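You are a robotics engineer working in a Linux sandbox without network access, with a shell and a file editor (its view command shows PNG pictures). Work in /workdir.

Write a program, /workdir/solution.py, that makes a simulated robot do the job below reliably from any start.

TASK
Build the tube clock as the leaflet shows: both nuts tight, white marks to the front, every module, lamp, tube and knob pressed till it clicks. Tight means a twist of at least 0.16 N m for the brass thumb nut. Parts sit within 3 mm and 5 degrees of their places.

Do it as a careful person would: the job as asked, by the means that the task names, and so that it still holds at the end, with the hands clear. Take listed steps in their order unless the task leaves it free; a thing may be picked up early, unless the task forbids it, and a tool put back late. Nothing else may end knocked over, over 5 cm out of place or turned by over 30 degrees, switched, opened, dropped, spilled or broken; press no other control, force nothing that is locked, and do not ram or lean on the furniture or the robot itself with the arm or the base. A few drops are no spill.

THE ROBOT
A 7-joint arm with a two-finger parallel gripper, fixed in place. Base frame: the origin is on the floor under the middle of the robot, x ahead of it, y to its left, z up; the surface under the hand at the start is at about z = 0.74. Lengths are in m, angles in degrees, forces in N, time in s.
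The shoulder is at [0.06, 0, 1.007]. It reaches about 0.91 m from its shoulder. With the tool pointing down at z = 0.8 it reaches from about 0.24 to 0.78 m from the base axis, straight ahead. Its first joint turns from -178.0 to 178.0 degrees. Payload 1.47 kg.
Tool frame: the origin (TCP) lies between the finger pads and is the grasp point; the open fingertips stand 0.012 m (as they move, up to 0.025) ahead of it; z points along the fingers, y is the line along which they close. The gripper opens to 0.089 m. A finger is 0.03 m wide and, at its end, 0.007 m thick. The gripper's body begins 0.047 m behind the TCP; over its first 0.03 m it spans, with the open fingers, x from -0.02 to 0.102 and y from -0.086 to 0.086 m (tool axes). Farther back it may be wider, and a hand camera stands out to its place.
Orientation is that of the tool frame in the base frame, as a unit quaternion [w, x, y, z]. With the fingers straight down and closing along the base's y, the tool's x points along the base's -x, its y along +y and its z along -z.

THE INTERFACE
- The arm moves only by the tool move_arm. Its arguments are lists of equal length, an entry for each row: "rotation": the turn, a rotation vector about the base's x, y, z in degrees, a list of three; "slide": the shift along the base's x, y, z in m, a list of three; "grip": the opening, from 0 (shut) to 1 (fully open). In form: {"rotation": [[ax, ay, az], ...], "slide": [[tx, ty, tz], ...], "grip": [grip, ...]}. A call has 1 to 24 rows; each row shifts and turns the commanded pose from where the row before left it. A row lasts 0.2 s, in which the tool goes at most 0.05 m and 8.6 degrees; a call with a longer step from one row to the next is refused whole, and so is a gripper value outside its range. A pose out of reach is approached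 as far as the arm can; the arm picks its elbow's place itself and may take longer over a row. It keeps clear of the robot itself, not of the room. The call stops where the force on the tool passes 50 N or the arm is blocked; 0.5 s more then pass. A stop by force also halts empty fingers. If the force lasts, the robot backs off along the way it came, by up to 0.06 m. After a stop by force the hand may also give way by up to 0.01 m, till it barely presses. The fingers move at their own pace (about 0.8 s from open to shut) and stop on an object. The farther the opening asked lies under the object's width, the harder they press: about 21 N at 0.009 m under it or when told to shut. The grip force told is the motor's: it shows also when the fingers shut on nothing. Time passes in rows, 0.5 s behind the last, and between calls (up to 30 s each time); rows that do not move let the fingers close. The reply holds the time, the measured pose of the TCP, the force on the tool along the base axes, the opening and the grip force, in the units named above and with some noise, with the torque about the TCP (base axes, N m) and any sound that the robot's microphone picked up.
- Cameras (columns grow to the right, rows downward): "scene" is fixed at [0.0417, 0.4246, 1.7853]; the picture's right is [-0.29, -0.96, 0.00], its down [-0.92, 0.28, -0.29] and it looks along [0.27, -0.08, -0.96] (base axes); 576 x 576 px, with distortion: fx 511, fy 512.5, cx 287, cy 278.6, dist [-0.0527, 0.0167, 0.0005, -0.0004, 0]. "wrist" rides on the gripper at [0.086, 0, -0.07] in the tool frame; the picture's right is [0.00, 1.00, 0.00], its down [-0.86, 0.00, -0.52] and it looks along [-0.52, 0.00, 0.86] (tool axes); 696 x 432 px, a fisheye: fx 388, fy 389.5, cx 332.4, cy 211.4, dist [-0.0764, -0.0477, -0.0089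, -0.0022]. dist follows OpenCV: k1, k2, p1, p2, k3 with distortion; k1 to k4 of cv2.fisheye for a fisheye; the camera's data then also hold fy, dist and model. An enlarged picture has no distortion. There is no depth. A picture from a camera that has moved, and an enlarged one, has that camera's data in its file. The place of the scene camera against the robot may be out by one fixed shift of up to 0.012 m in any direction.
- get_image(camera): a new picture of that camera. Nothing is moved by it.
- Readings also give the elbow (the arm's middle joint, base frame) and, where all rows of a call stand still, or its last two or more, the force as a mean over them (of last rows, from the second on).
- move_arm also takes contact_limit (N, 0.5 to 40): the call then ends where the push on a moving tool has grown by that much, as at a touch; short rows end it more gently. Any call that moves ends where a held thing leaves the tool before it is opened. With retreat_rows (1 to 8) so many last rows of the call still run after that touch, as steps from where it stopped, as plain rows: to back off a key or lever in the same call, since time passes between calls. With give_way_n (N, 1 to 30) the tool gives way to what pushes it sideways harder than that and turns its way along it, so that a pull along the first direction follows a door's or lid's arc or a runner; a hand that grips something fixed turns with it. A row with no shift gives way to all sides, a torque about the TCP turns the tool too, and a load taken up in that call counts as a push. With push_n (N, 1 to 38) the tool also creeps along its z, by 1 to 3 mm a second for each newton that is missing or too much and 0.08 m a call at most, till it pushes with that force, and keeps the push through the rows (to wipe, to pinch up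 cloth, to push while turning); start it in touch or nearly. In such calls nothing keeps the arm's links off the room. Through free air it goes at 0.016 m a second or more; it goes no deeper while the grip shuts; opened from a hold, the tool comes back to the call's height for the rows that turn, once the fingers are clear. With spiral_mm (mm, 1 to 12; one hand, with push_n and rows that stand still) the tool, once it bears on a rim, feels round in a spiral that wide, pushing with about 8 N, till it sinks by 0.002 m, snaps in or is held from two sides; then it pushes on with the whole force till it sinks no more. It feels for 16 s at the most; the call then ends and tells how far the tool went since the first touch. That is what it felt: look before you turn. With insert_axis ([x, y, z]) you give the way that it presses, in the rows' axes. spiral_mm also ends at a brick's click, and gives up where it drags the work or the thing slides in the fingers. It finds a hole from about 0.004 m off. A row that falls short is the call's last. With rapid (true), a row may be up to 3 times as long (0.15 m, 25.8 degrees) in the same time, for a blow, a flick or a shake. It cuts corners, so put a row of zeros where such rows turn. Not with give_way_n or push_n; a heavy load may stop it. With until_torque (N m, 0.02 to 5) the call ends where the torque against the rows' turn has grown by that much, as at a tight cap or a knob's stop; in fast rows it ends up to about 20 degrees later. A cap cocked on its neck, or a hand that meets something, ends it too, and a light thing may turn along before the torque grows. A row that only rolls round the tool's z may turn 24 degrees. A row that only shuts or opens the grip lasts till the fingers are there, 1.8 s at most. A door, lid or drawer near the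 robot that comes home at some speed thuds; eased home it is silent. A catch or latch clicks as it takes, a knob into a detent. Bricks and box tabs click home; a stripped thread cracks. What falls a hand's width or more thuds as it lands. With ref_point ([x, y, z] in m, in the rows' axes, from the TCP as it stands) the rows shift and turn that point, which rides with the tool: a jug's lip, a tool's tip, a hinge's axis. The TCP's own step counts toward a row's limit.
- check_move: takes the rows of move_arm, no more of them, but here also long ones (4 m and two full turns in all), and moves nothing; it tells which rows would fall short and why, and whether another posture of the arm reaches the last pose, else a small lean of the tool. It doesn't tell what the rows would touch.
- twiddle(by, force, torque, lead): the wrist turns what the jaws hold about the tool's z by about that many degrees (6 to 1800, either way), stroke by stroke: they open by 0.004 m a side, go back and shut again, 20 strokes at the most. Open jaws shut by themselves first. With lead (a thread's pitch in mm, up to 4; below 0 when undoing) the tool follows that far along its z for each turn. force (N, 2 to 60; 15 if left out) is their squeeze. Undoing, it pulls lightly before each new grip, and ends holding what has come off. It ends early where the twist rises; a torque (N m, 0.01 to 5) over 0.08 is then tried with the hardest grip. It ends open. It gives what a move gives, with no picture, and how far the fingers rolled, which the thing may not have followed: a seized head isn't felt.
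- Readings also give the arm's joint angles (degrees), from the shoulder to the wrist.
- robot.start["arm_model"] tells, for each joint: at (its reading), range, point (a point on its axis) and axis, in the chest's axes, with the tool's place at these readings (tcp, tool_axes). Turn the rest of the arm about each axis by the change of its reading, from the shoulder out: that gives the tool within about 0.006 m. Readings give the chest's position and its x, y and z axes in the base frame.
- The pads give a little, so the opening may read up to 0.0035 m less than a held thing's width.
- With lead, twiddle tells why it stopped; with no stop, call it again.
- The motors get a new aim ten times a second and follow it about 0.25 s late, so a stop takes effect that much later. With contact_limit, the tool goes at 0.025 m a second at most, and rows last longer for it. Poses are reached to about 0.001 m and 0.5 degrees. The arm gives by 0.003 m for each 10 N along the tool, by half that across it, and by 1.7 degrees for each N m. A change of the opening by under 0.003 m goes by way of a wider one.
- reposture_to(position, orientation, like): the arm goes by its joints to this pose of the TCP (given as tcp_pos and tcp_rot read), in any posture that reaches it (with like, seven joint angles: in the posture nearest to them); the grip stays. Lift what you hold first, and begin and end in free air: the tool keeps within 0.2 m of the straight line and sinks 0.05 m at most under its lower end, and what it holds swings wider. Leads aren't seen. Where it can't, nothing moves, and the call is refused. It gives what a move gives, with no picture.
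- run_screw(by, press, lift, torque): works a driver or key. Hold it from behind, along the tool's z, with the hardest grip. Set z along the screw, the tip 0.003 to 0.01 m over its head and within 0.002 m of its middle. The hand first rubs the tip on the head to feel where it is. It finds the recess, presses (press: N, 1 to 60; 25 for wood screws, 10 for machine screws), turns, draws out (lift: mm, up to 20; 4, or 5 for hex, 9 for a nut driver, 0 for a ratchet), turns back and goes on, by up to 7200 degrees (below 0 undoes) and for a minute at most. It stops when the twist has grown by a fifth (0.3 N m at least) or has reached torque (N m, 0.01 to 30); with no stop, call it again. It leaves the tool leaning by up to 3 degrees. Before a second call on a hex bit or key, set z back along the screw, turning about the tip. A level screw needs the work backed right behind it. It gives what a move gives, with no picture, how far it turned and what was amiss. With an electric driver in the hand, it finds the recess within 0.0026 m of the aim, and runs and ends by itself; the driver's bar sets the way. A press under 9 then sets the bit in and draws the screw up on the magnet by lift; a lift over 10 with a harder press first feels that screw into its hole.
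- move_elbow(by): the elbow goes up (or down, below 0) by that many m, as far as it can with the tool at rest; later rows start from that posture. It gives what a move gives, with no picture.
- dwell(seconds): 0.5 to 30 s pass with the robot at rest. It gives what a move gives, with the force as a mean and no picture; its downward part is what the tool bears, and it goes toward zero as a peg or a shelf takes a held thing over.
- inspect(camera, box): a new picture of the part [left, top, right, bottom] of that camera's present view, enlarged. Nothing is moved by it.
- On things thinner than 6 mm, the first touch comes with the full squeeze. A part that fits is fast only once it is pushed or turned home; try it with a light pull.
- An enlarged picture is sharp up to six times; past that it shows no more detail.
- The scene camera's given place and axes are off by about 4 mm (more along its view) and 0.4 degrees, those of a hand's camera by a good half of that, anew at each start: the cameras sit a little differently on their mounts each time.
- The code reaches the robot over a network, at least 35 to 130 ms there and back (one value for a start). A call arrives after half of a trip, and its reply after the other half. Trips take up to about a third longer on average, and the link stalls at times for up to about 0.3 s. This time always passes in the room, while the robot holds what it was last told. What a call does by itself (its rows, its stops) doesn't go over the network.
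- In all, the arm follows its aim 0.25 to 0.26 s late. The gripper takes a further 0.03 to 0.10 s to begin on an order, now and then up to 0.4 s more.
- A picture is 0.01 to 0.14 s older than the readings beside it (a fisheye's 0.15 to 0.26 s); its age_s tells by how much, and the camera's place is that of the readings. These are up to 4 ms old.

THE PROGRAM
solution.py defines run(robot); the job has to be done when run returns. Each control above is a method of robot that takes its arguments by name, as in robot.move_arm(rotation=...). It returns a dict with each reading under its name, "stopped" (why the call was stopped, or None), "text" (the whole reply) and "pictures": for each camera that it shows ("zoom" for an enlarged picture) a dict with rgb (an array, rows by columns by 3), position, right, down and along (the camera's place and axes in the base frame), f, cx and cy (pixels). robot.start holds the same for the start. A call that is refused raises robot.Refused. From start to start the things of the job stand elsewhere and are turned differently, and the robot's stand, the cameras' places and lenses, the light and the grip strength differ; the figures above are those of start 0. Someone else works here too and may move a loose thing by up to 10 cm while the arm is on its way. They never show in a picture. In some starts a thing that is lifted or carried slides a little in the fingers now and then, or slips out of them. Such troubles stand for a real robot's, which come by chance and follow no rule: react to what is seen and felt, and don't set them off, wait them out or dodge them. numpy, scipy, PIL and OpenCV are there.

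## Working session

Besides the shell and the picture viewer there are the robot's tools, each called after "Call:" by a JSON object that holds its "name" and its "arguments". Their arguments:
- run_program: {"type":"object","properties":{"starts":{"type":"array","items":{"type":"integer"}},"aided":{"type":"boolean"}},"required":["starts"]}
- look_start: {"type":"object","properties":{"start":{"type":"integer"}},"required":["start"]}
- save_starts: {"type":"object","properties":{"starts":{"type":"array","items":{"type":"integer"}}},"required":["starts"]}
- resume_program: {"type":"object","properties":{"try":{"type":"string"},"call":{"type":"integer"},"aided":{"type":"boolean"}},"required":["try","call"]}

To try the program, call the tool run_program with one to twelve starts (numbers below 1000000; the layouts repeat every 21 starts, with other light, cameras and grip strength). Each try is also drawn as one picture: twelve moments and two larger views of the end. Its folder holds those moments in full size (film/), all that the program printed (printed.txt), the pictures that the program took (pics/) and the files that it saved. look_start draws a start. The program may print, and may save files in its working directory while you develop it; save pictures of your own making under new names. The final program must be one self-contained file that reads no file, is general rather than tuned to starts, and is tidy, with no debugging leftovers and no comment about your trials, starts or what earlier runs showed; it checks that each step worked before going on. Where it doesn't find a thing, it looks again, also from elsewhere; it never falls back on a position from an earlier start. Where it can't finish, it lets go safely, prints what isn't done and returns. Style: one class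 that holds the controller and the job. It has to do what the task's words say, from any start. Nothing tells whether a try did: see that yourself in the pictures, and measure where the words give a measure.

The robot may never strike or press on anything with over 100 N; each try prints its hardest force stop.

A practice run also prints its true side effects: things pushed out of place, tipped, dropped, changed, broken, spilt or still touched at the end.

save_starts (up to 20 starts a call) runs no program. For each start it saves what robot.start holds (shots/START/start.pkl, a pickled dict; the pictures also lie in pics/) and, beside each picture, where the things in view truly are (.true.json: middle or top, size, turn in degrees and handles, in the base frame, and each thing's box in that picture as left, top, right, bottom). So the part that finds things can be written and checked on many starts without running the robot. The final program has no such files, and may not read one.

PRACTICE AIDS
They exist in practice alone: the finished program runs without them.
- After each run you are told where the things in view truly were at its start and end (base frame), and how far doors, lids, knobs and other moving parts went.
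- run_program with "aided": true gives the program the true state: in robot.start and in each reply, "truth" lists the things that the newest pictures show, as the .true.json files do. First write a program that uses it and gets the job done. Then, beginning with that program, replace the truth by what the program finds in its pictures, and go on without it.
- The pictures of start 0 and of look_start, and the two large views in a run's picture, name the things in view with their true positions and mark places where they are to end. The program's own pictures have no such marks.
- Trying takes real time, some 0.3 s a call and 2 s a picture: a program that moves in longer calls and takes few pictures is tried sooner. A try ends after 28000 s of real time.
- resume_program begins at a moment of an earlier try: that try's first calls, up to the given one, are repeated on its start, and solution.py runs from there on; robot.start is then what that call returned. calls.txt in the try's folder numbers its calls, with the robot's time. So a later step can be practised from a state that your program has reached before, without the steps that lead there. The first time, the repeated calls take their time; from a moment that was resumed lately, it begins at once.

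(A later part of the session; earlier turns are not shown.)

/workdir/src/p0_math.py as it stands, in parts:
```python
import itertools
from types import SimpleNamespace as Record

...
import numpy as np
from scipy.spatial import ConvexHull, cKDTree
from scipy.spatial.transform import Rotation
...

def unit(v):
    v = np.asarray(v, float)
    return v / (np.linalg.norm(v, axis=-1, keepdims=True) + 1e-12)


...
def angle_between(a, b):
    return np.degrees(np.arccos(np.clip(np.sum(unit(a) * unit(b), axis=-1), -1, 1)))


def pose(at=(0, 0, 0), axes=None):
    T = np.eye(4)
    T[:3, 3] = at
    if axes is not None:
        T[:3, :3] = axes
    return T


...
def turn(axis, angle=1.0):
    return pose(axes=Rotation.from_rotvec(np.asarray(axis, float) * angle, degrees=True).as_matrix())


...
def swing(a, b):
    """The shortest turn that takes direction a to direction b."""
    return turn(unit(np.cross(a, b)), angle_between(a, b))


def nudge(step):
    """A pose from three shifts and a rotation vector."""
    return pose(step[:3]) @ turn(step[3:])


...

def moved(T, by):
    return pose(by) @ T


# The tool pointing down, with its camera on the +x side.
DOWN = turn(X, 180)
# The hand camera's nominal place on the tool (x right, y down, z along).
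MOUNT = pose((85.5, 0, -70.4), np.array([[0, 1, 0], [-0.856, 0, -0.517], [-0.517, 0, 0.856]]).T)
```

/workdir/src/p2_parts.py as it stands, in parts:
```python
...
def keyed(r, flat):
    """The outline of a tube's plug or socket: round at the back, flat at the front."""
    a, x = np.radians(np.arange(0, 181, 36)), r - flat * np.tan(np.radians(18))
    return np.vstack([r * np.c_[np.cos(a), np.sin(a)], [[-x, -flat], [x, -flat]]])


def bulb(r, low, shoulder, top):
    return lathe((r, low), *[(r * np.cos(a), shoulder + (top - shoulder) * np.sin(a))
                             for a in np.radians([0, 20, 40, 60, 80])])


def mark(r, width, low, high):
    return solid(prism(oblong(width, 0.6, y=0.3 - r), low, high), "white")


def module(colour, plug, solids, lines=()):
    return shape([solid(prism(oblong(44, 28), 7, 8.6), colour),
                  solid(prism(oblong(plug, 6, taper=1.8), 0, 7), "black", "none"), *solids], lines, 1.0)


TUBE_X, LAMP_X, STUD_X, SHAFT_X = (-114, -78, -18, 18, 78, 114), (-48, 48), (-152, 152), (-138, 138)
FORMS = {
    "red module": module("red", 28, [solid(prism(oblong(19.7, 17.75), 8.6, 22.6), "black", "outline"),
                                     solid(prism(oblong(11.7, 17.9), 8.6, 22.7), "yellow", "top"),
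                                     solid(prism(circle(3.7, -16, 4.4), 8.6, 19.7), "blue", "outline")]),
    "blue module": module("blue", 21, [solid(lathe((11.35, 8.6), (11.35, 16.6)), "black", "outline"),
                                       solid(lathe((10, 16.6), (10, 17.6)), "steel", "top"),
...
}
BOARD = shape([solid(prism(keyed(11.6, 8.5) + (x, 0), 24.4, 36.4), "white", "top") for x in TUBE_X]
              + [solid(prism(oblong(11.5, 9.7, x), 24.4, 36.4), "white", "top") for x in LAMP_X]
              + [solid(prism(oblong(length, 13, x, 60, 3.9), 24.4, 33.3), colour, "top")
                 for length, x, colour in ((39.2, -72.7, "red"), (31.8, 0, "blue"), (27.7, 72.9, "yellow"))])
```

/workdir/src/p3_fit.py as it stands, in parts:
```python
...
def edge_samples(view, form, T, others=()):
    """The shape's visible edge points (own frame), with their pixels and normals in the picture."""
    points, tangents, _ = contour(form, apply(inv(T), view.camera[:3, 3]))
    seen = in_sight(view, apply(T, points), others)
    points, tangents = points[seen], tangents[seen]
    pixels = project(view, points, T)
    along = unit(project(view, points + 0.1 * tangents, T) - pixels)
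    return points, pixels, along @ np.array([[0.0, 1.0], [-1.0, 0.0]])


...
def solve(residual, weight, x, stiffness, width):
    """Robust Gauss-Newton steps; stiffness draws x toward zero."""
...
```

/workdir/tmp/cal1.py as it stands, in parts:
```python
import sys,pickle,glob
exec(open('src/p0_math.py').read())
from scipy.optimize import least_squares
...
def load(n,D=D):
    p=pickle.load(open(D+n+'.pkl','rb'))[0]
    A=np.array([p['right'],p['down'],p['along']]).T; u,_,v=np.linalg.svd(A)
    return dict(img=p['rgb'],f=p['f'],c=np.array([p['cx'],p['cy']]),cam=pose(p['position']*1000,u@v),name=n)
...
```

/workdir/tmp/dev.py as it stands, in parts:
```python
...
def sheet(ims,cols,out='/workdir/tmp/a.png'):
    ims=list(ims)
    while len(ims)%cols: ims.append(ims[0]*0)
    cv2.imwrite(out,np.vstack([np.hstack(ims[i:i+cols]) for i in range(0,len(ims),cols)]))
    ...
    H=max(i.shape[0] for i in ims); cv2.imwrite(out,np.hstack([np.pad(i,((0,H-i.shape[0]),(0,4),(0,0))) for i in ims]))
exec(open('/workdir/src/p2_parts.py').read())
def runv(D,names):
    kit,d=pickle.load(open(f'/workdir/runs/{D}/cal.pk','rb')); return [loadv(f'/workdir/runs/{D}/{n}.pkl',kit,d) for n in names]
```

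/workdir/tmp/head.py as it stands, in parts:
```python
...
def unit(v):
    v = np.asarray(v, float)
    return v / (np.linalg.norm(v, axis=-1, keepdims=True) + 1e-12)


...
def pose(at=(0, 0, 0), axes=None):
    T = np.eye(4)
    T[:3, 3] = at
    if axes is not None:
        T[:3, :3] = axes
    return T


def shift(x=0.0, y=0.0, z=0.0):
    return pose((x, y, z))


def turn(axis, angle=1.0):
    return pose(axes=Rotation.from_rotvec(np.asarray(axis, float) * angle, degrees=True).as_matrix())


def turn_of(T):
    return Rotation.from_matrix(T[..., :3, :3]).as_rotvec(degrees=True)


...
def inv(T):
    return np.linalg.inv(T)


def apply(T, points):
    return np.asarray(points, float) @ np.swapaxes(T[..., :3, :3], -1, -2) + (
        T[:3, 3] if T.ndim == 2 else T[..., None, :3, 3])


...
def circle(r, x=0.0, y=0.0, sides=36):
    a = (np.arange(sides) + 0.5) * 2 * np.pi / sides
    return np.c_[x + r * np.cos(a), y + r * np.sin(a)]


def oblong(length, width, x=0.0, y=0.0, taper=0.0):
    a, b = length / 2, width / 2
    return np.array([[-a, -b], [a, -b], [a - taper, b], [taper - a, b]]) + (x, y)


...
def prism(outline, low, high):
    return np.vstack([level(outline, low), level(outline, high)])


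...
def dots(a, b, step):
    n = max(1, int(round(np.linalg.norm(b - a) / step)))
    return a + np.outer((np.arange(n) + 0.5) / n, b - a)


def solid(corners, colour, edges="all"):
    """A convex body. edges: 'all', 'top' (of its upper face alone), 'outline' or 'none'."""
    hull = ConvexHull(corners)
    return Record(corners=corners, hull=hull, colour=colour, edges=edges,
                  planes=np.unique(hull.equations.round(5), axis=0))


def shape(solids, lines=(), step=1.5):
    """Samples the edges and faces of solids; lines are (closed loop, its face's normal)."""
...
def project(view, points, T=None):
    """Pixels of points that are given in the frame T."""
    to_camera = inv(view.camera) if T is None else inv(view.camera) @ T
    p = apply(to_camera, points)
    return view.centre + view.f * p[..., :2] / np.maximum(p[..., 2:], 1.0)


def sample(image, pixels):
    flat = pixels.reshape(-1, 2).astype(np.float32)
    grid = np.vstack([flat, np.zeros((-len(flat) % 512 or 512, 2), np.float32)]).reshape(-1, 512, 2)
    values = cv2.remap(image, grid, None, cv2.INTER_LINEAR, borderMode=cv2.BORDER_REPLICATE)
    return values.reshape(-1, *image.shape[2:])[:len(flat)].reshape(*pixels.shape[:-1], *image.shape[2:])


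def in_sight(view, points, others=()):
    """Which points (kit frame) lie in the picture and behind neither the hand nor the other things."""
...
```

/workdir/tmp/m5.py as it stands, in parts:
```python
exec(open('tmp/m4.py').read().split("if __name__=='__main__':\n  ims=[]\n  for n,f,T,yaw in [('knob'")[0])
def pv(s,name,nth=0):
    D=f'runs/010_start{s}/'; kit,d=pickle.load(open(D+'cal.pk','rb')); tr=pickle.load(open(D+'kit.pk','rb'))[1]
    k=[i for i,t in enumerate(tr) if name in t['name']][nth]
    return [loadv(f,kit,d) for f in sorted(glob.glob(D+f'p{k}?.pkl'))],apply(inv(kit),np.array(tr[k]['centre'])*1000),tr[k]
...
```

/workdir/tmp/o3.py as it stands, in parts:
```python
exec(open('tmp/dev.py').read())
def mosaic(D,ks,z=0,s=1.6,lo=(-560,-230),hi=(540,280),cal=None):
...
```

View /workdir/tmp/a.png

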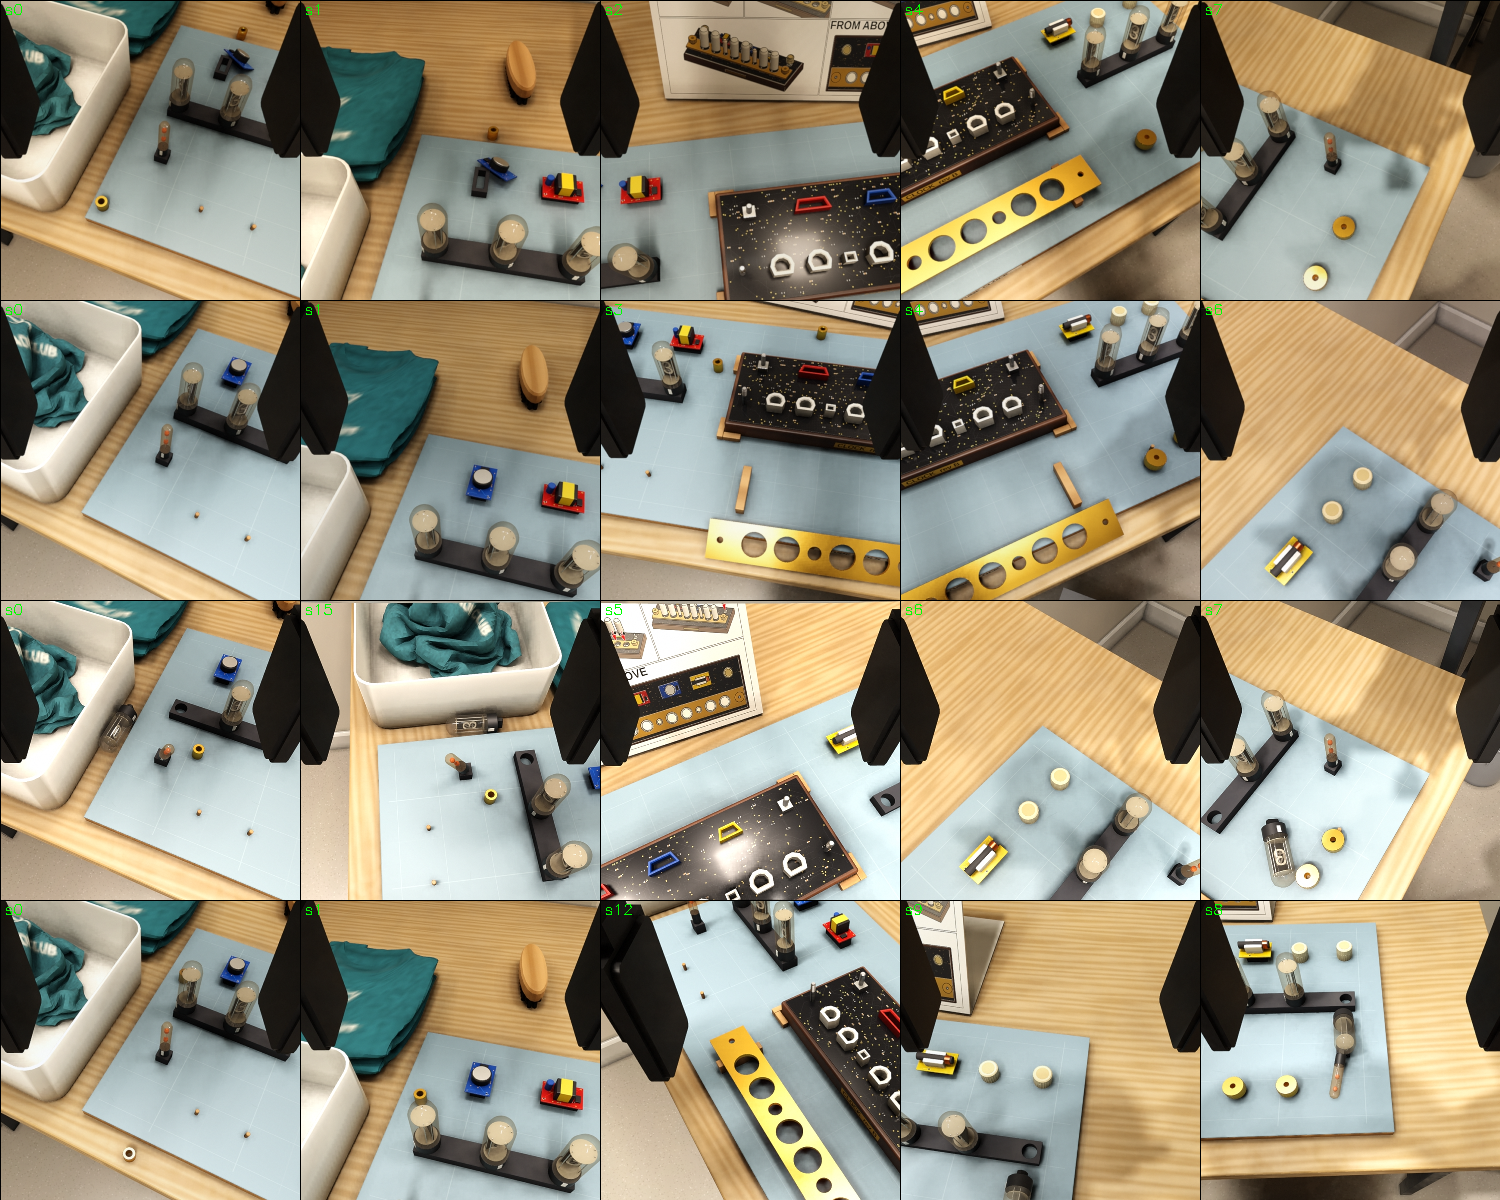

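```bash
cd /workdir; python - <<'E'
s=open('src/p2_parts.py').read()
i=s.index('BOARD = shape')
s=s[:i]+'''BOARD = shape([solid(prism(keyed(11.6, 8.5) + (x, 0), 24, 36), "white", "top") for x in TUBE_X]
              + [solid(prism(oblong(11.5, 9.7, x), 24, 36), "white", "top") for x in LAMP_X]
              + [solid(prism(oblong(length, 13, x, 60, 3.9), 24, 32.9), colour, "top")
                 for length, x, colour in ((39.2, -72.7, "red"), (31.8, 0, "blue"), (27.7, 72.9, "yellow"))])
MAT = oblong(860, 340, y=8)
TABLE = -12.0


def fixture(outline, top, colour, low=0.0):
    return solid(prism(outline, low, top), colour, "none")


FIXTURES = shape([
    fixture(oblong(346, 127, y=28), 22, "walnut"), fixture(oblong(336, 115, y=28), 24, "pcb", 22), *BOARD.solids,
    *[fixture(oblong(30, 10, 163 * side, y), 8, "wood") for side in (-1, 1) for y in (-39.5, 95.5)],
    *[fixture(oblong(10, 34, 177.5 * side, y), 8, "wood") for side in (-1, 1) for y in (-27, 83)],
    *[fixture(circle(3, x, sides=12), 47.5, "steel", 24) for x in STUD_X],
    *[fixture(circle(3, x, 60, 12), 45, "steel", 24) for x in SHAFT_X],
    *[fixture(oblong(12.5, 12.5, x, 60), 31, "steel", 24) for x in SHAFT_X],
    *[fixture(oblong(156, 24, x, 18), 12, "black") for x in (-315, 315)],
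    *[fixture(oblong(17, 17, x, -57), 12, "black") for x in (-375, 375)],
    fixture(oblong(42, 17, -255, 108), 12, "black"), fixture(oblong(17, 35, -345, 108), 12, "black"),
    fixture(oblong(31, 17, 255, 108), 12, "black"),
    *[fixture(oblong(8, 56, x, -110), 14, "wood") for x in (-135, 135)],
    *[fixture(circle(2.2, x, -107, 8), 8, "wood") for x in (-310, -250, 250, 310)]], step=2.5)

# Where the parts belong on the clock, in the leaflet's order.
SEATS = {
    "red module": [shift(-72.7, 60, 26)], "blue module": [shift(0, 60, 26)], "yellow module": [shift(72.9, 60, 26)],
    "spacer": [shift(x, 0, 24) for x in STUD_X], "fascia": [shift(0, 0, 38)], "nut": [shift(x, 0, 42) for x in STUD_X],
    "lamp": [shift(x, 0, 28) for x in LAMP_X], "tube": [shift(x, 0, 27.5) for x in TUBE_X],
    "knob": [shift(x, 60, 33) for x in SHAFT_X]}
# The holes, slots and rests on the mat in which a part stands upright.
HOLDERS = {
    "red module": [shift(-255, 108, 5)], "blue module": [shift(-345, 108, 5) @ turn(Z, 90)],
    "yellow module": [shift(255, 108, 5)], "fascia": [shift(0, -110, 14)],
    "lamp": [shift(x, -57, 4) for x in (-375, 375)],
    "tube": [shift(x, 18, 3.5) for x in (-380, -315, -250, 250, 315, 380)]}
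'''
open('src/p2_parts.py','w').write(s)
E
cat > tmp/col.py <<'E'
exec(open('tmp/dev.py').read())
import collections
def truth_things(D):
    kit,d=pickle.load(open(f'runs/{D}/cal.pk','rb')); tr=pickle.load(open(f'runs/{D}/kit.pk','rb'))[1]; out=[]
    for t in tr:
        k=[k for k in FORMS if k.split()[0] in t['name'].split()]
        if not k: continue
        k=k[0]; c=apply(inv(kit),np.array(t['centre'])*1000); h=FORMS[k].corners[:,2].max()
        out.append((k,pose(c)@turn(Z,t['yaw']-turn_of(kit)[2])@shift(z=-h/2),t['tilt']))
    return out
if __name__=='__main__':
  acc=collections.defaultdict(list)
  for s in (1,2,15,20):
    D=f'010_start{s}'; th=truth_things(D); 
    items=[(FORMS[k],T,k) for k,T,t in th if t<2]+[(FORMS['knob'],shift(x,108),'knob') for x in (325,380)]+[(FIXTURES,np.eye(4),'fix')]
    g=np.stack(np.meshgrid(np.arange(-420,421,12.),np.arange(-155,172,12.),[0.]),-1).reshape(-1,3)
    w=np.array([(x,y,-12.) for x in range(-420,420,6) for y in (-190,-180,-172)]+[(x,y,-12.) for x in range(440,480,6) for y in range(-150,200,10)]+[(x,y,-12.) for x in range(250,420,6) for y in range(195,260,10)])
    for v in runv(D,[f's{k}' for k in range(16)]):
        ok=lambda P:in_sight(v,P,[(f,T) for f,T,k in items])&(abs(project(v,P)[:,0]-348)<230)
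        m=sample(v.image,project(v,g[ok(g)])); ref=np.median(m,0)
        acc['mat'].append(np.c_[m,np.tile(ref,(len(m),1))]); m=sample(v.image,project(v,w[ok(w)])); acc['table'].append(np.c_[m,np.tile(ref,(len(m),1))])
        for f,T,k in items:
            sk=f.skin[::3]; P=apply(T,sk[:,:3]); n=sk[:,3:6]@T[:3,:3].T
            keep=np.sum(unit(v.camera[:3,3]-P)*n,1)>0.5; keep[keep]=ok(P[keep])
            for i,b in enumerate(f.solids):
                m=sample(v.image,project(v,P[keep&(sk[:,6]==i)]))
                if len(m): acc[b.colour+('_'+k if b.colour in('glass','brass') else '')].append(np.c_[m,np.tile(ref,(len(m),1))])
    print(s,ref,ref/ref[1])
  ims=[]
  for k,a in acc.items():
    a=np.vstack(a); a=a[np.random.permutation(len(a))[:4000]]; c=a[:,:3]; S=c.sum(1)+45
    u=(c[:,0]-c[:,2])/S; w=(c[:,1]-(c[:,0]+c[:,2])/2)/S; l=c.mean(1)/255
    im=np.full((330,165,3),128,'u1'); cv2.line(im,(66,0),(66,330),(0,0,0)); cv2.line(im,(0,70),(165,70),(0,0,0)); cv2.line(im,(0,150),(165,150),(0,0,0))
    for i in range(len(a)):
        col=tuple(int(x) for x in c[i,::-1]); cv2.circle(im,(int(66+u[i]*160),int(70-w[i]*260)),1,col,-1); cv2.circle(im,(int(66+u[i]*160),int(325-l[i]*170)),1,col,-1)
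    cv2.putText(im,k,(2,12),0,.45,(0,255,0)); im[:,-1]=0; im[-1]=0; ims.append(im)
  sheet(ims,9)
E
python tmp/col.py
```

```text
1 [178.27 188.06 181.62] [0.95 1.   0.97]
2 [197.89 216.12 218.83] [0.92 1.   1.01]
15 [213.6  228.5  228.44] [0.93 1.   1.  ]
20 [208.76 226.27 228.97] [0.92 1.   1.01]
```

View /workdir/tmp/a.png

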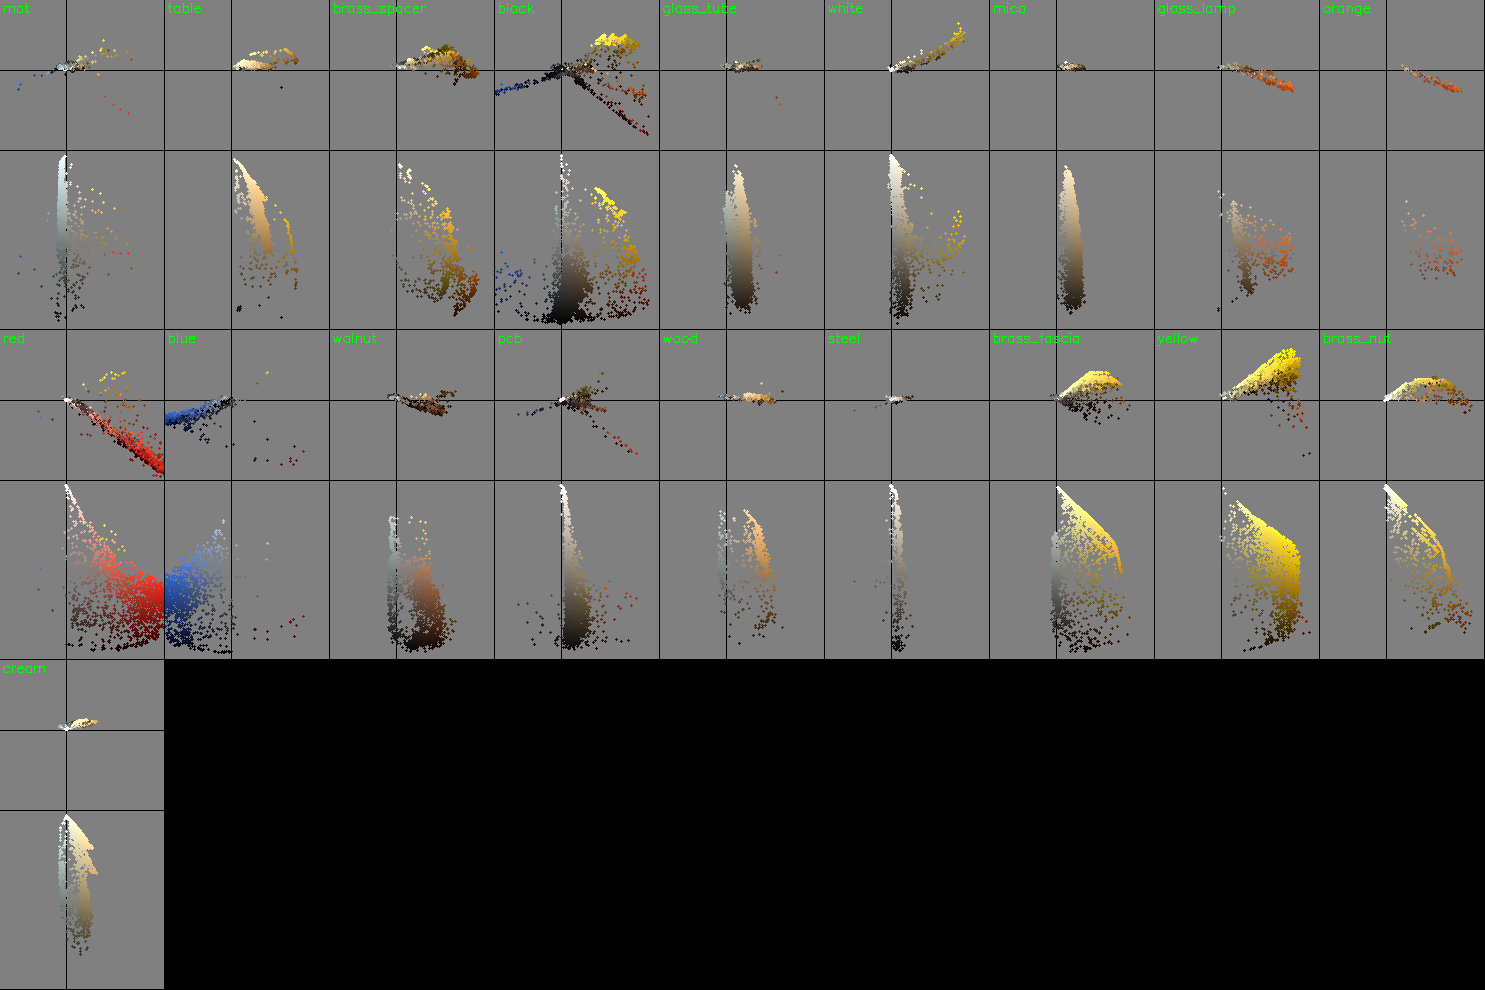

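```bash
cd /workdir; cat > tmp/col2.py <<'E'
exec(open('tmp/col.py').read().split("if __name__")[0])
W={}
for s in (1,2,15,20):
    D=f'010_start{s}'
    w=np.array([(x,y,-12.) for x in range(440,480,2) for y in range(-150,200,4)]+[(x,y,-12.) for x in range(270,420,3) for y in range(215,260,4)]+[(x,y,-12.) for x in range(-420,-340,3) for y in range(220,280,4)])
    g=np.stack(np.meshgrid(np.arange(-420,421,4.),np.arange(-155,-135,4.),[0.]),-1).reshape(-1,3); g=g[abs(g[:,0])>190]
    for n,P in (('w',w),('m',g)):
        a=[]
        for v in runv(D,[f's{k}' for k in range(16)]):
            ok=in_sight(v,P)&(abs(project(v,P)[:,0]-348)<230); m=sample(v.image,project(v,P[ok])); a.append(m)
        W[n,s]=np.vstack(a)
for name,f in (('gam',lambda v:v**2.2),('rein',lambda v:v**2.2/(1.02-v**2.2)),('exp',lambda v:-np.log(1.0-v**2.2/1.01)),('sqrt',lambda v:v**2.2/(1.02-v**2.2)**.5),('r1.8',lambda v:v**1.6/(1.02-v**2.2)**.7),('logit',lambda v:(v/(1.03-v)))):
  for n in 'wm':
    out=[]
    for s in (1,2,15,20):
        a=W[n,s]; L=np.log(f(a/255)+.003); r=L[:,0]-L[:,2]; 
        out.append(' '.join('%5.2f'%np.median(r[k]) if k.sum()>30 else '     ' for k in [(a[:,1]>=lo)&(a[:,1]<lo+30) for lo in range(80,240,30)]))
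    print(name.ljust(5),n,' | '.join(out))
E
python tmp/col2.py
```

```text
gam   w  1.93  1.77  1.58  1.35             |        1.54  1.36  1.18  1.02  0.67 |        1.67  1.47  1.30  1.10  0.75 |        1.58  1.44  1.25  1.08  0.74
gam   m       -0.12 -0.10 -0.08 -0.03       |             -0.32 -0.29 -0.22 -0.20 |                         -0.18 -0.13 |                   -0.28 -0.23 -0.20
rein  w  2.22  2.24  2.24  2.24             |        1.94  2.02  2.17  3.31  3.80 |        2.14  2.17  2.55  3.45  3.95 |        2.03  2.14  2.38  2.89  3.95
rein  m       -0.15 -0.14 -0.14 -0.08       |             -0.47 -0.56 -0.71 -0.90 |                         -0.51 -1.02 |                   -0.55 -0.61 -1.16
exp   w  2.08  2.00  1.89  1.76             |        1.73  1.67  1.64  1.99  1.84 |        1.90  1.80  1.85  2.05  1.95 |        1.80  1.76  1.75  1.84  1.94
exp   m       -0.13 -0.12 -0.11 -0.05       |             -0.39 -0.40 -0.42 -0.49 |                         -0.33 -0.43 |                   -0.40 -0.39 -0.56
sqrt  w  2.08  2.01  1.91  1.80             |        1.74  1.69  1.69  2.21  2.24 |        1.91  1.83  1.93  2.30  2.35 |        1.81  1.78  1.81  2.00  2.34
sqrt  m       -0.13 -0.12 -0.11 -0.06       |             -0.39 -0.42 -0.47 -0.55 |                         -0.35 -0.57 |                   -0.42 -0.42 -0.68
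r1.8  w  1.63  1.63  1.62  1.61             |        1.41  1.46  1.56  2.35  2.68 |        1.55  1.56  1.82  2.45  2.79 |        1.47  1.54  1.70  2.05  2.78
r1.8  m       -0.11 -0.10 -0.10 -0.06       |             -0.34 -0.40 -0.50 -0.63 |                         -0.36 -0.72 |                   -0.39 -0.43 -0.81
logit w  1.44  1.54  1.63  1.70             |        1.34  1.49  1.68  2.55  2.55 |        1.49  1.60  1.98  2.65  2.67 |        1.42  1.58  1.85  2.27  2.66
logit m       -0.10 -0.11 -0.11 -0.06       |             -0.35 -0.45 -0.58 -0.72 |                         -0.41 -0.70 |                   -0.44 -0.50 -0.89
```

```bash
cd /workdir; cat > tmp/col3.py <<'E'
exec(open('tmp/col.py').read().split("if __name__")[0])
def linear(rgb): return -np.log(1-(rgb/255.)**2.2/1.02)
def tints(rgb,mat):
    L=np.log(linear(rgb)/mat+0.02); return np.stack([L[...,0]-L[...,2],2*L[...,1]-L[...,0]-L[...,2],L[...,1]],-1)
def labelled(V,items,acc,mat,stride=2):
    for v in V:
        ok=lambda P:in_sight(v,P,[(f,T) for f,T,k in items])&(abs(project(v,P)[:,0]-348)<230)
        im=v.image
        g=np.stack(np.meshgrid(np.arange(-420,421,12.),np.arange(-155,172,12.),[0.]),-1).reshape(-1,3)
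        w=np.array([(x,y,-12.) for x in range(-420,420,6) for y in (-190,-180,-172)]+[(x,y,-12.) for x in range(440,480,6) for y in range(-150,200,10)]+[(x,y,-12.) for x in range(250,420,6) for y in range(195,260,10)])
        acc['mat'].append(tints(sample(im,project(v,g[ok(g)])),mat)); acc['table'].append(tints(sample(im,project(v,w[ok(w)])),mat))
        for f,T,k in items:
            sk=f.skin[::stride]; P=apply(T,sk[:,:3]); n=sk[:,3:6]@T[:3,:3].T
            keep=np.sum(unit(v.camera[:3,3]-P)*n,1)>0.4; keep[keep]=ok(P[keep])
            for i,b in enumerate(f.solids):
                m=sample(im,project(v,P[keep&(sk[:,6]==i)]))
                if len(m): acc[b.colour+('_'+k if b.colour in('glass',) else '')].append(tints(m,mat))
def plot(acc):
  ims=[]
  for k,a in acc.items():
    a=np.vstack(a); a=a[np.random.permutation(len(a))[:3000]]
    im=np.full((380,210,3),255,'u1')
    for t in range(-3,5): cv2.line(im,(80+t*28,0),(80+t*28,380),(150,150,150) if t==0 else (225,225,225))
    for t in range(-3,3): cv2.line(im,(0,75-t*28),(210,75-t*28),(150,150,150) if t==0 else (225,225,225))
    for t in range(-4,2): cv2.line(im,(0,235-t*35),(210,235-t*35),(150,150,150) if t==0 else (225,225,225))
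    for p in a:
        for q in ((int(80+p[0]*28),int(75-p[1]*28)),(int(80+p[0]*28),int(235-p[2]*35))):
            if 0<=q[0]<210 and 0<=q[1]<380: im[q[1],q[0]]=im[q[1],q[0]]*0.55
    cv2.putText(im,k,(2,12),0,.45,(0,120,0)); im[:,-1]=0; im[-1]=0; ims.append(im)
    q=np.percentile(a,[16,50,84],axis=0); print(k.ljust(11),q[1],(q[2]-q[0])/2)
  sheet(ims,7)
if __name__=='__main__':
  acc=collections.defaultdict(list)
  for s in (1,2,15,20):
    D=f'010_start{s}'; th=truth_things(D); 
    items=[(FORMS[k],T,k) for k,T,t in th if t<2]+[(FORMS['knob'],shift(x,108),'knob') for x in (325,380)]+[(FIXTURES,np.eye(4),'fix')]
    v=runv(D,['c0'])[0]; g=np.array([(x,y,0.) for x in range(-200,200,5) for y in (-65,-55,110,125,140)]); mat=np.median(linear(sample(v.image,project(v,g[in_sight(v,g)]))),0); print(s,mat)
    labelled(runv(D,[f's{k}' for k in range(16)]),items,acc,mat)
  plot(acc)
E
python tmp/col3.py
```

```text
1 [0.31 0.38 0.35]
2 [0.31 0.41 0.44]
15 [0.53 0.68 0.69]
20 [0.46 0.63 0.65]
mat         [-0.02  0.01  0.37] [0.07 0.04 0.5 ]
table       [2.02 0.05 0.26] [0.19 0.14 0.5 ]
brass       [2.19 1.01 0.6 ] [1.31 0.78 1.66]
black       [ 0.42 -0.11 -2.75] [0.49 0.14 1.09]
glass_tube  [ 1.01  0.   -0.88] [0.39 0.08 1.28]
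white       [ 0.71 -0.11 -0.44] [0.32 0.12 1.75]
mica        [ 1.23  0.   -0.52] [0.17 0.06 1.21]
glass_lamp  [ 1.31 -0.11 -1.16] [0.49 0.19 0.88]
orange      [ 2.55 -0.53 -1.27] [0.79 0.2  0.6 ]
wood        [ 1.96 -0.05 -0.39] [1.07 0.11 0.95]
red         [ 3.13 -2.5  -2.94] [1.45 1.35 1.11]
blue        [-1.97 -0.66 -1.96] [1.11 0.21 0.86]
walnut      [ 0.84 -0.36 -2.1 ] [0.78 0.25 1.35]
pcb         [ 0.57 -0.22 -2.58] [0.21 0.08 1.08]
steel       [ 0.82 -0.16 -0.05] [0.22 0.05 1.1 ]
yellow      [3.72 2.02 0.31] [1.14 0.99 1.15]
cream       [1.23 0.21 0.49] [0.64 0.18 1.08]
```

View /workdir/tmp/a.png

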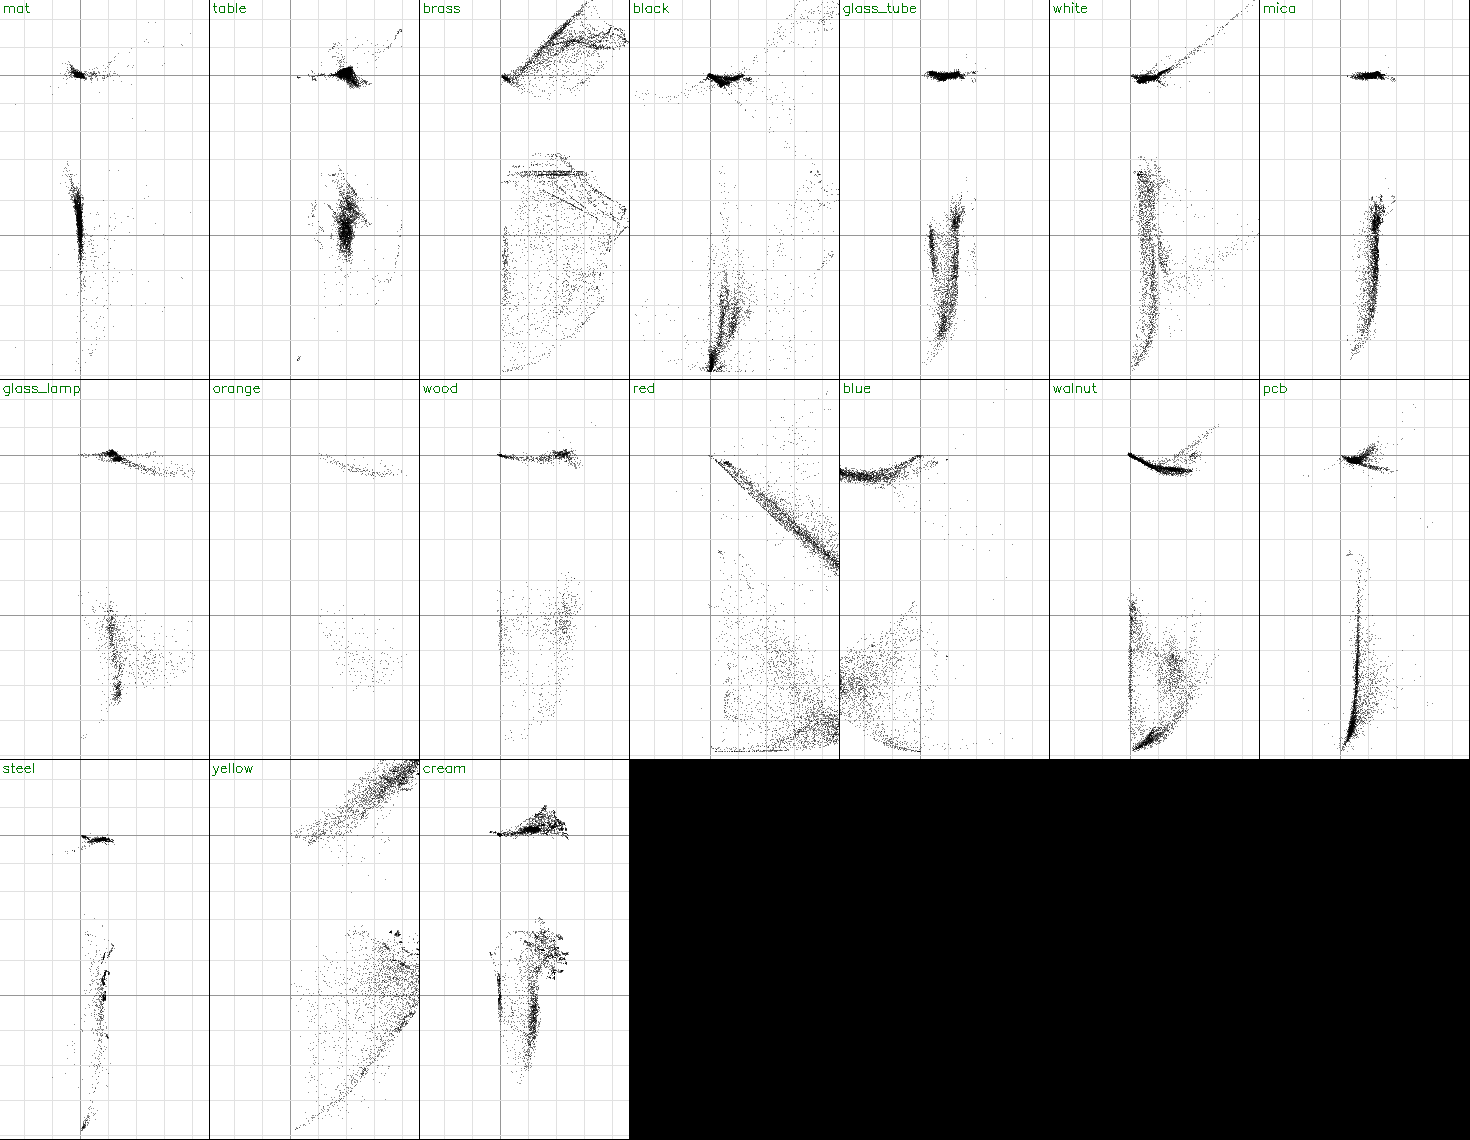

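```bash
cd /workdir; cat > src/p1_shape.py <<'E'


# ---------------------------------------------------------------------------
# Shapes: convex solids, with the rims of holes drawn on their faces.
# ---------------------------------------------------------------------------
def circle(r, x=0.0, y=0.0, sides=36):
    a = (np.arange(sides) + 0.5) * 2 * np.pi / sides
    return np.c_[x + r * np.cos(a), y + r * np.sin(a)]


def oblong(length, width, x=0.0, y=0.0, taper=0.0):
    a, b = length / 2, width / 2
    return np.array([[-a, -b], [a, -b], [a - taper, b], [taper - a, b]]) + (x, y)


def level(outline, z):
    return np.c_[outline, np.full(len(outline), float(z))]


def prism(outline, low, high):
    return np.vstack([level(outline, low), level(outline, high)])


def lathe(*profile):
    return np.vstack([level(circle(r), z) for r, z in profile])


def dots(a, b, step):
    n = max(1, int(round(np.linalg.norm(b - a) / step)))
    return a + np.outer((np.arange(n) + 0.5) / n, b - a)


def solid(corners, colour="black", edges="all"):
    """A convex body. The edges that show are 'all', those of the 'top', its 'outline' or 'none'."""
    hull, middle = ConvexHull(corners), (corners.min(0) + corners.max(0)) / 2
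    return Record(corners=corners, hull=hull, colour=colour, edges=edges, middle=middle,
                  radius=length(corners - middle).max(), planes=np.unique(hull.equations.round(5), axis=0))


def inside(body, points, margin=0.0):
    return (points @ body.planes[:, :3].T + body.planes[:, 3]).max(1) < margin


def shape(solids, holes=(), step=1.0):
    """Samples the edges and the skin of solids. A hole is (radius, x, the height of a rim, +1 if it faces up)."""
    edges, skin = [], []
    for index, body in enumerate(solids):
        hull, normals = body.hull, body.hull.equations[:, :3]
        for i, k in itertools.product(range(len(normals)), range(3 * (body.edges != "none"))):
            j = hull.neighbors[i, k]
            flat = normals[i] @ normals[j]
            if j > i and flat < 0.9998 and (body.edges != "top" or max(normals[i, 2], normals[j, 2]) > 0.99):
                a, b = hull.points[np.delete(hull.simplices[i], k)]
                sharp = flat < 0.85 and body.edges != "outline"
                edges += [[*p, *unit(b - a), *normals[i], *normals[j], sharp] for p in dots(a, b, step)]
        a, b, c = hull.points[hull.simplices].transpose(1, 0, 2)
        area = length(np.cross(b - a, c - a)) / 2
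        count = np.arange(int(area.sum() / (1.6 * step) ** 2) + 1) + 0.5
        face = np.searchsorted(np.cumsum(area), count / len(count) * area.sum())
        u, v = np.sqrt(count * 0.7549 % 1)[:, None], (count * 0.5698 % 1)[:, None]
        points = (1 - u) * a[face] + u * (1 - v) * b[face] + u * v * c[face]
        skin.append(np.c_[points, normals[face], np.full(len(face), index)])
    skin = np.vstack(skin)
    for index, body in enumerate(solids):
        if body.colour != "glass":
            skin = skin[(skin[:, 6] == index) | ~inside(body, skin[:, :3] + 0.1 * skin[:, 3:6])]
    for r, x, z, up in holes:
        rim = level(circle(r, x), z)
        for a, b in zip(rim, np.roll(rim, -1, axis=0)):
            edges += [[*p, *unit(b - a), *up * Z, *up * Z, True] for p in dots(a, b, step)]
        skin = skin[length(skin[:, :2] - (x, 0)) > r]
    return Record(solids=solids, edges=np.array(edges).reshape(-1, 13), skin=skin,
                  corners=np.vstack([body.corners for body in solids]))


def hidden(solids, eye, points):
    """Which points the opaque solids hide from the eye."""
    covered = np.zeros(len(points), bool)
    reach, ray = length(eye - points)[:, None], unit(eye - points)
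    for body in solids:
        offset = body.middle - eye
        near = np.flatnonzero(~covered & (offset @ offset - (ray @ offset) ** 2 < body.radius ** 2))
        if len(near) and body.colour != "glass":
            rate = ray[near] @ body.planes[:, :3].T + 1e-9
            cross = -(points[near] @ body.planes[:, :3].T + body.planes[:, 3] + 0.05) / rate
            enter = np.where(rate < 0, cross, 0).max(1, initial=0.3)
            covered[near] = enter < np.where(rate > 0, cross, reach[near]).min(1)
    return covered


def contour(form, eye):
    """The edge samples of a shape that show from the eye, and their directions."""
    e = form.edges
    ray = eye - e[:, :3]
    first, second = np.sum(ray * e[:, 6:9], 1) > 0, np.sum(ray * e[:, 9:12], 1) > 0
    e = e[(first != second) | (first & (e[:, 12] > 0))]
    e = e[~hidden(form.solids, eye, e[:, :3])]
    return e[:, :3], e[:, 3:6]
E
python - <<'E'
s=open('src/p0_math.py').read()
s=s.replace('''def unit(v):
    v = np.asarray(v, float)
    return v / (np.linalg.norm(v, axis=-1, keepdims=True) + 1e-12)
''','''def length(v):
    return np.linalg.norm(v, axis=-1)


def unit(v):
    return np.asarray(v, float) / (length(v)[..., None] + 1e-12)
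''')
s=s.replace('''def pose(at=(0, 0, 0), axes=None):
    T = np.eye(4)
    T[:3, 3] = at
    if axes is not None:
        T[:3, :3] = axes
    return T
''','''def pose(at=(0, 0, 0), axes=np.eye(3)):
    T = np.tile(np.eye(4), (*np.broadcast_shapes(np.shape(at)[:-1], np.shape(axes)[:-2]), 1, 1))
    T[..., :3, 3], T[..., :3, :3] = at, axes
    return T
''')
s=s.replace('''    return pose(axes=Rotation.from_rotvec(np.asarray(axis, float) * angle, degrees=True).as_matrix())
''','''    """The turn about an axis; several axes or several angles give several turns."""
    vector = np.asarray(axis, float) * np.asarray(angle, float)[..., None]
    return pose(axes=Rotation.from_rotvec(vector, degrees=True).as_matrix())
''')
s=s.replace('''    return pose(step[:3]) @ turn(step[3:])
''','''    step = np.asarray(step, float)
    return pose(step[..., :3]) @ turn(step[..., 3:])
''')
s=s.replace('''def moved(T, by):
    return pose(by) @ T
''','''def moved(T, by):
    return pose(by) @ T


def tilt_of(T):
    return angle_between(T[..., :3, 2], Z)
''').replace("from scipy.spatial import ConvexHull, cKDTree","from scipy.spatial import ConvexHull").replace("import itertools\n","import functools\nimport itertools\n")
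open('src/p0_math.py','w').write(s)
s=open('src/p2_parts.py').read()
i=s.index('def module('); j=s.index('BOARD = shape')
s=s[:i]+'''def module(colour, plug, *solids):
    return shape([solid(prism(oblong(44, 28), 7, 8.6), colour),
                  solid(prism(oblong(plug, 6, taper=1.8), 0, 7), "black", "none"), *solids])


def rod(r, start, end, z):
    return apply(shift(z=z) @ turn(Y, 90), lathe((r, start), (r, end)))


def rests_of(form, middle):
    """The ways in which a shape can lie on a plane: poses with its middle over the origin."""
    hull, rests = ConvexHull(form.corners), []
    for corners, plane in zip(hull.points[hull.simplices], hull.equations):
        shares = np.linalg.lstsq((corners - middle).T, plane[:3], rcond=None)[0]
        T = shift(z=-plane[:3] @ middle - plane[3]) @ swing(plane[:3], -Z) @ pose(-middle)
        if shares.min() > -1e-3 * shares.max() and all(angle_between(T[2, :3], R[2, :3]) > 5 for R in rests):
            rests.append(T)
    return np.array(rests)


def part(form, colour, grips, is_round=False, keyed=False, clicks=False):
    """colour is the one to look for. A grip is (closing direction, width, both ends of the line that it pinches)."""
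    middle = (form.corners.min(0) + form.corners.max(0)) / 2 * Z
    weight = form.skin[:, 2].mean() * Z
    probes = [form.skin[form.skin[:, 6] == index] for index in range(len(form.solids))]
    probes = [dots[np.linspace(0, len(dots) - 1, 10 + 170 * len(dots) // len(form.skin)).astype(int)] for dots in probes]
    return Record(**vars(form), colour=colour, grips=grips, is_round=is_round, keyed=keyed, clicks=clicks, middle=middle,
                  size=np.ptp(form.corners, axis=0), rests=rests_of(form, weight), probes=np.vstack(probes))


TUBE_X, LAMP_X, STUD_X, SHAFT_X = (-114, -78, -18, 18, 78, 114), (-48, 48), (-152, 152), (-138, 138)
CARD_GRIPS = [(Y, 28, (-22, 0, 7.8), (22, 0, 7.8)), (X, 44, (0, -14, 7.8), (0, 14, 7.8))]
PARTS = {
    "fascia": part(shape([solid(prism(oblong(332, 44), 0, 4), "brass")],
                         [(r, x, z, up) for r, row in ((14.05, TUBE_X), (7.5, LAMP_X), (3.45, STUD_X)) for x in row
                          for z, up in ((4, 1), (0, -1))], 2.0),
                   "brass", [(Y, 44, (-16, 0, 2), (16, 0, 2))]),
    "red module": part(module("red", 28, solid(prism(oblong(19.7, 17.75), 8.6, 22.6), "black", "outline"),
                              solid(prism(oblong(11.7, 18), 8.6, 22.8), "yellow", "top"),
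                              solid(prism(circle(3.7, -16, 4.4), 8.6, 19.7), "blue", "outline")),
                       "red", CARD_GRIPS, keyed=True, clicks=True),
    "blue module": part(module("blue", 21, solid(lathe((11.35, 8.6), (11.35, 16.6)), "black", "outline"),
                               solid(lathe((10, 16.6), (10, 17.6)), "steel", "top"),
                               solid(prism(oblong(6.5, 9.9, 16.2), 8.6, 10.6), "black", "outline")),
                        "blue", CARD_GRIPS, keyed=True, clicks=True),
    "yellow module": part(module("yellow", 17, solid(prism(oblong(24, 16), 8.6, 18.4), "white", "outline"),
                                 solid(rod(4.5, -21, 21, 16)), solid(rod(5.2, 12, 19, 16), "orange", "outline")),
                          "yellow", CARD_GRIPS, keyed=True, clicks=True),
    "tube": part(shape([solid(lathe((13, 8.3), (13, 21.7))), solid(bulb(12.65, 21.7, 63.3, 75), "glass", "outline"),
                        solid(prism(keyed(7, 4.1), 0, 8.3), "black", "none"), mark(13.15, 4.3, 10.8, 19.5),
                        *[solid(lathe((10.5, z - 0.5), (10.5, z)), "mica", "top") for z in (25.5, 61)]]),
                 "glass", [(Y, 25.4, (0, 0, 9), (0, 0, 62)), (Z, 75, (-3, 0, 37.5), (3, 0, 37.5))],
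                 is_round=True, keyed=True, clicks=True),
    "lamp": part(shape([solid(lathe((6.35, 8), (6.35, 21.5))), solid(bulb(6.15, 21.5, 56, 62), "glass", "outline"),
                        solid(lathe((2.8, 0), (2.8, 8)), "black", "none"), mark(6.45, 3.4, 10, 19.3),
                        *[solid(lathe((2.5, z - 1.65), (2.5, z + 1.65)), "orange", "outline") for z in (35.5, 50.6)]]),
                 "orange", [(Y, 12.3, (0, 0, 9), (0, 0, 55))], is_round=True, keyed=True, clicks=True),
    "nut": part(shape([solid(lathe((12, 6.5), (12, 16)), "brass"), solid(lathe((7, 0), (7, 6.5)), "brass")],
                      [(3, 0, 16, 1), (3, 0, 0, -1)]),
                "brass", [(Y, 24, (0, 0, 6.5), (0, 0, 16))], is_round=True),
    "knob": part(shape([solid(lathe((11.2, 0), (11.2, 15.5), (10, 17.3)), "cream")], [(7.5, 0, 17.3, 1)]),
                 "cream", [(Y, 22.2, (0, 0, 0), (0, 0, 15.5))], is_round=True, clicks=True),
    "spacer": part(shape([solid(lathe((6.8, 0), (6.8, 14)), "brass")], [(3.9, 0, 14, 1), (3.9, 0, 0, -1)]),
                   "brass", [(Y, 13.6, (0, 0, 0), (0, 0, 14))], is_round=True),
}
'''+s[j:]
s=s.replace('''for length, x, colour in ((39.2, -72.7, "red"), (31.8, 0, "blue"), (27.7, 72.9, "yellow"))])''','''for span, x, colour in ((39.2, -72.7, "red"), (31.8, 0, "blue"), (27.7, 72.9, "yellow"))], step=1.5)''').replace("oblong(length, 13, x, 60, 3.9)","oblong(span, 13, x, 60, 3.9)")
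s=s.replace('''        shares = np.linalg.lstsq((corners - middle).T, plane[:3], rcond=None)[0]
''','''        shares = np.linalg.solve((corners - middle).T, plane[:3])
''').replace("probes = [dots[np.linspace(0, len(dots) - 1, 10 + 170 * len(dots) // len(form.skin)).astype(int)] for dots in probes]","probes = [p[np.linspace(0, len(p) - 1, 10 + 170 * len(p) // len(form.skin)).astype(int)] for p in probes]")
open('src/p2_parts.py','w').write(s)
s=open('src/p1_shape.py').read()
s=s.replace('''def oblong(length, width, x=0.0, y=0.0, taper=0.0):
    a, b = length / 2, width / 2''','''def oblong(span, width, x=0.0, y=0.0, taper=0.0):
    a, b = span / 2, width / 2''').replace("np.linalg.norm(b - a) / step","length(b - a) / step")
open('src/p1_shape.py','w').write(s)
s=open('src/p0_math.py').read()
s=s.replace('''    return turn(unit(np.cross(a, b)), angle_between(a, b))''','''    return turn(unit(np.cross(a, b) + 1e-7 * X), angle_between(a, b))''')
open('src/p0_math.py','w').write(s)
s=open('src/p3_fit.py').read()
s=s.replace("points, tangents, _ = contour","points, tangents = contour")
open('src/p3_fit.py','w').write(s)
E
python - <<'E'
import time;t=time.time()
exec(open('tmp/dev.py').read())
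print(time.time()-t)
for k,p in PARTS.items(): print(k,len(p.skin),len(p.edges),len(p.probes),len(p.rests),sorted(set(np.round(tilt_of(p.rests)).astype(int).tolist())))
E
```

```text
1.9569907188415527
fascia 2347 1480 180 6 [0, 90, 180]
red module 1757 1032 217 8 [0, 32, 102, 109, 131, 180]
blue module 1469 872 216 6 [0, 32, 109, 180]
yellow module 1727 2404 217 10 [0, 32, 95, 121, 163, 179]
tube 3203 3260 228 38 [0, 90, 91, 180]
lamp 1054 2716 226 34 [0, 90, 91, 180]
nut 716 864 189 74 [0, 53, 90, 180]
knob 620 900 180 74 [0, 90, 124, 180]
spacer 309 648 180 38 [0, 90, 180]
```

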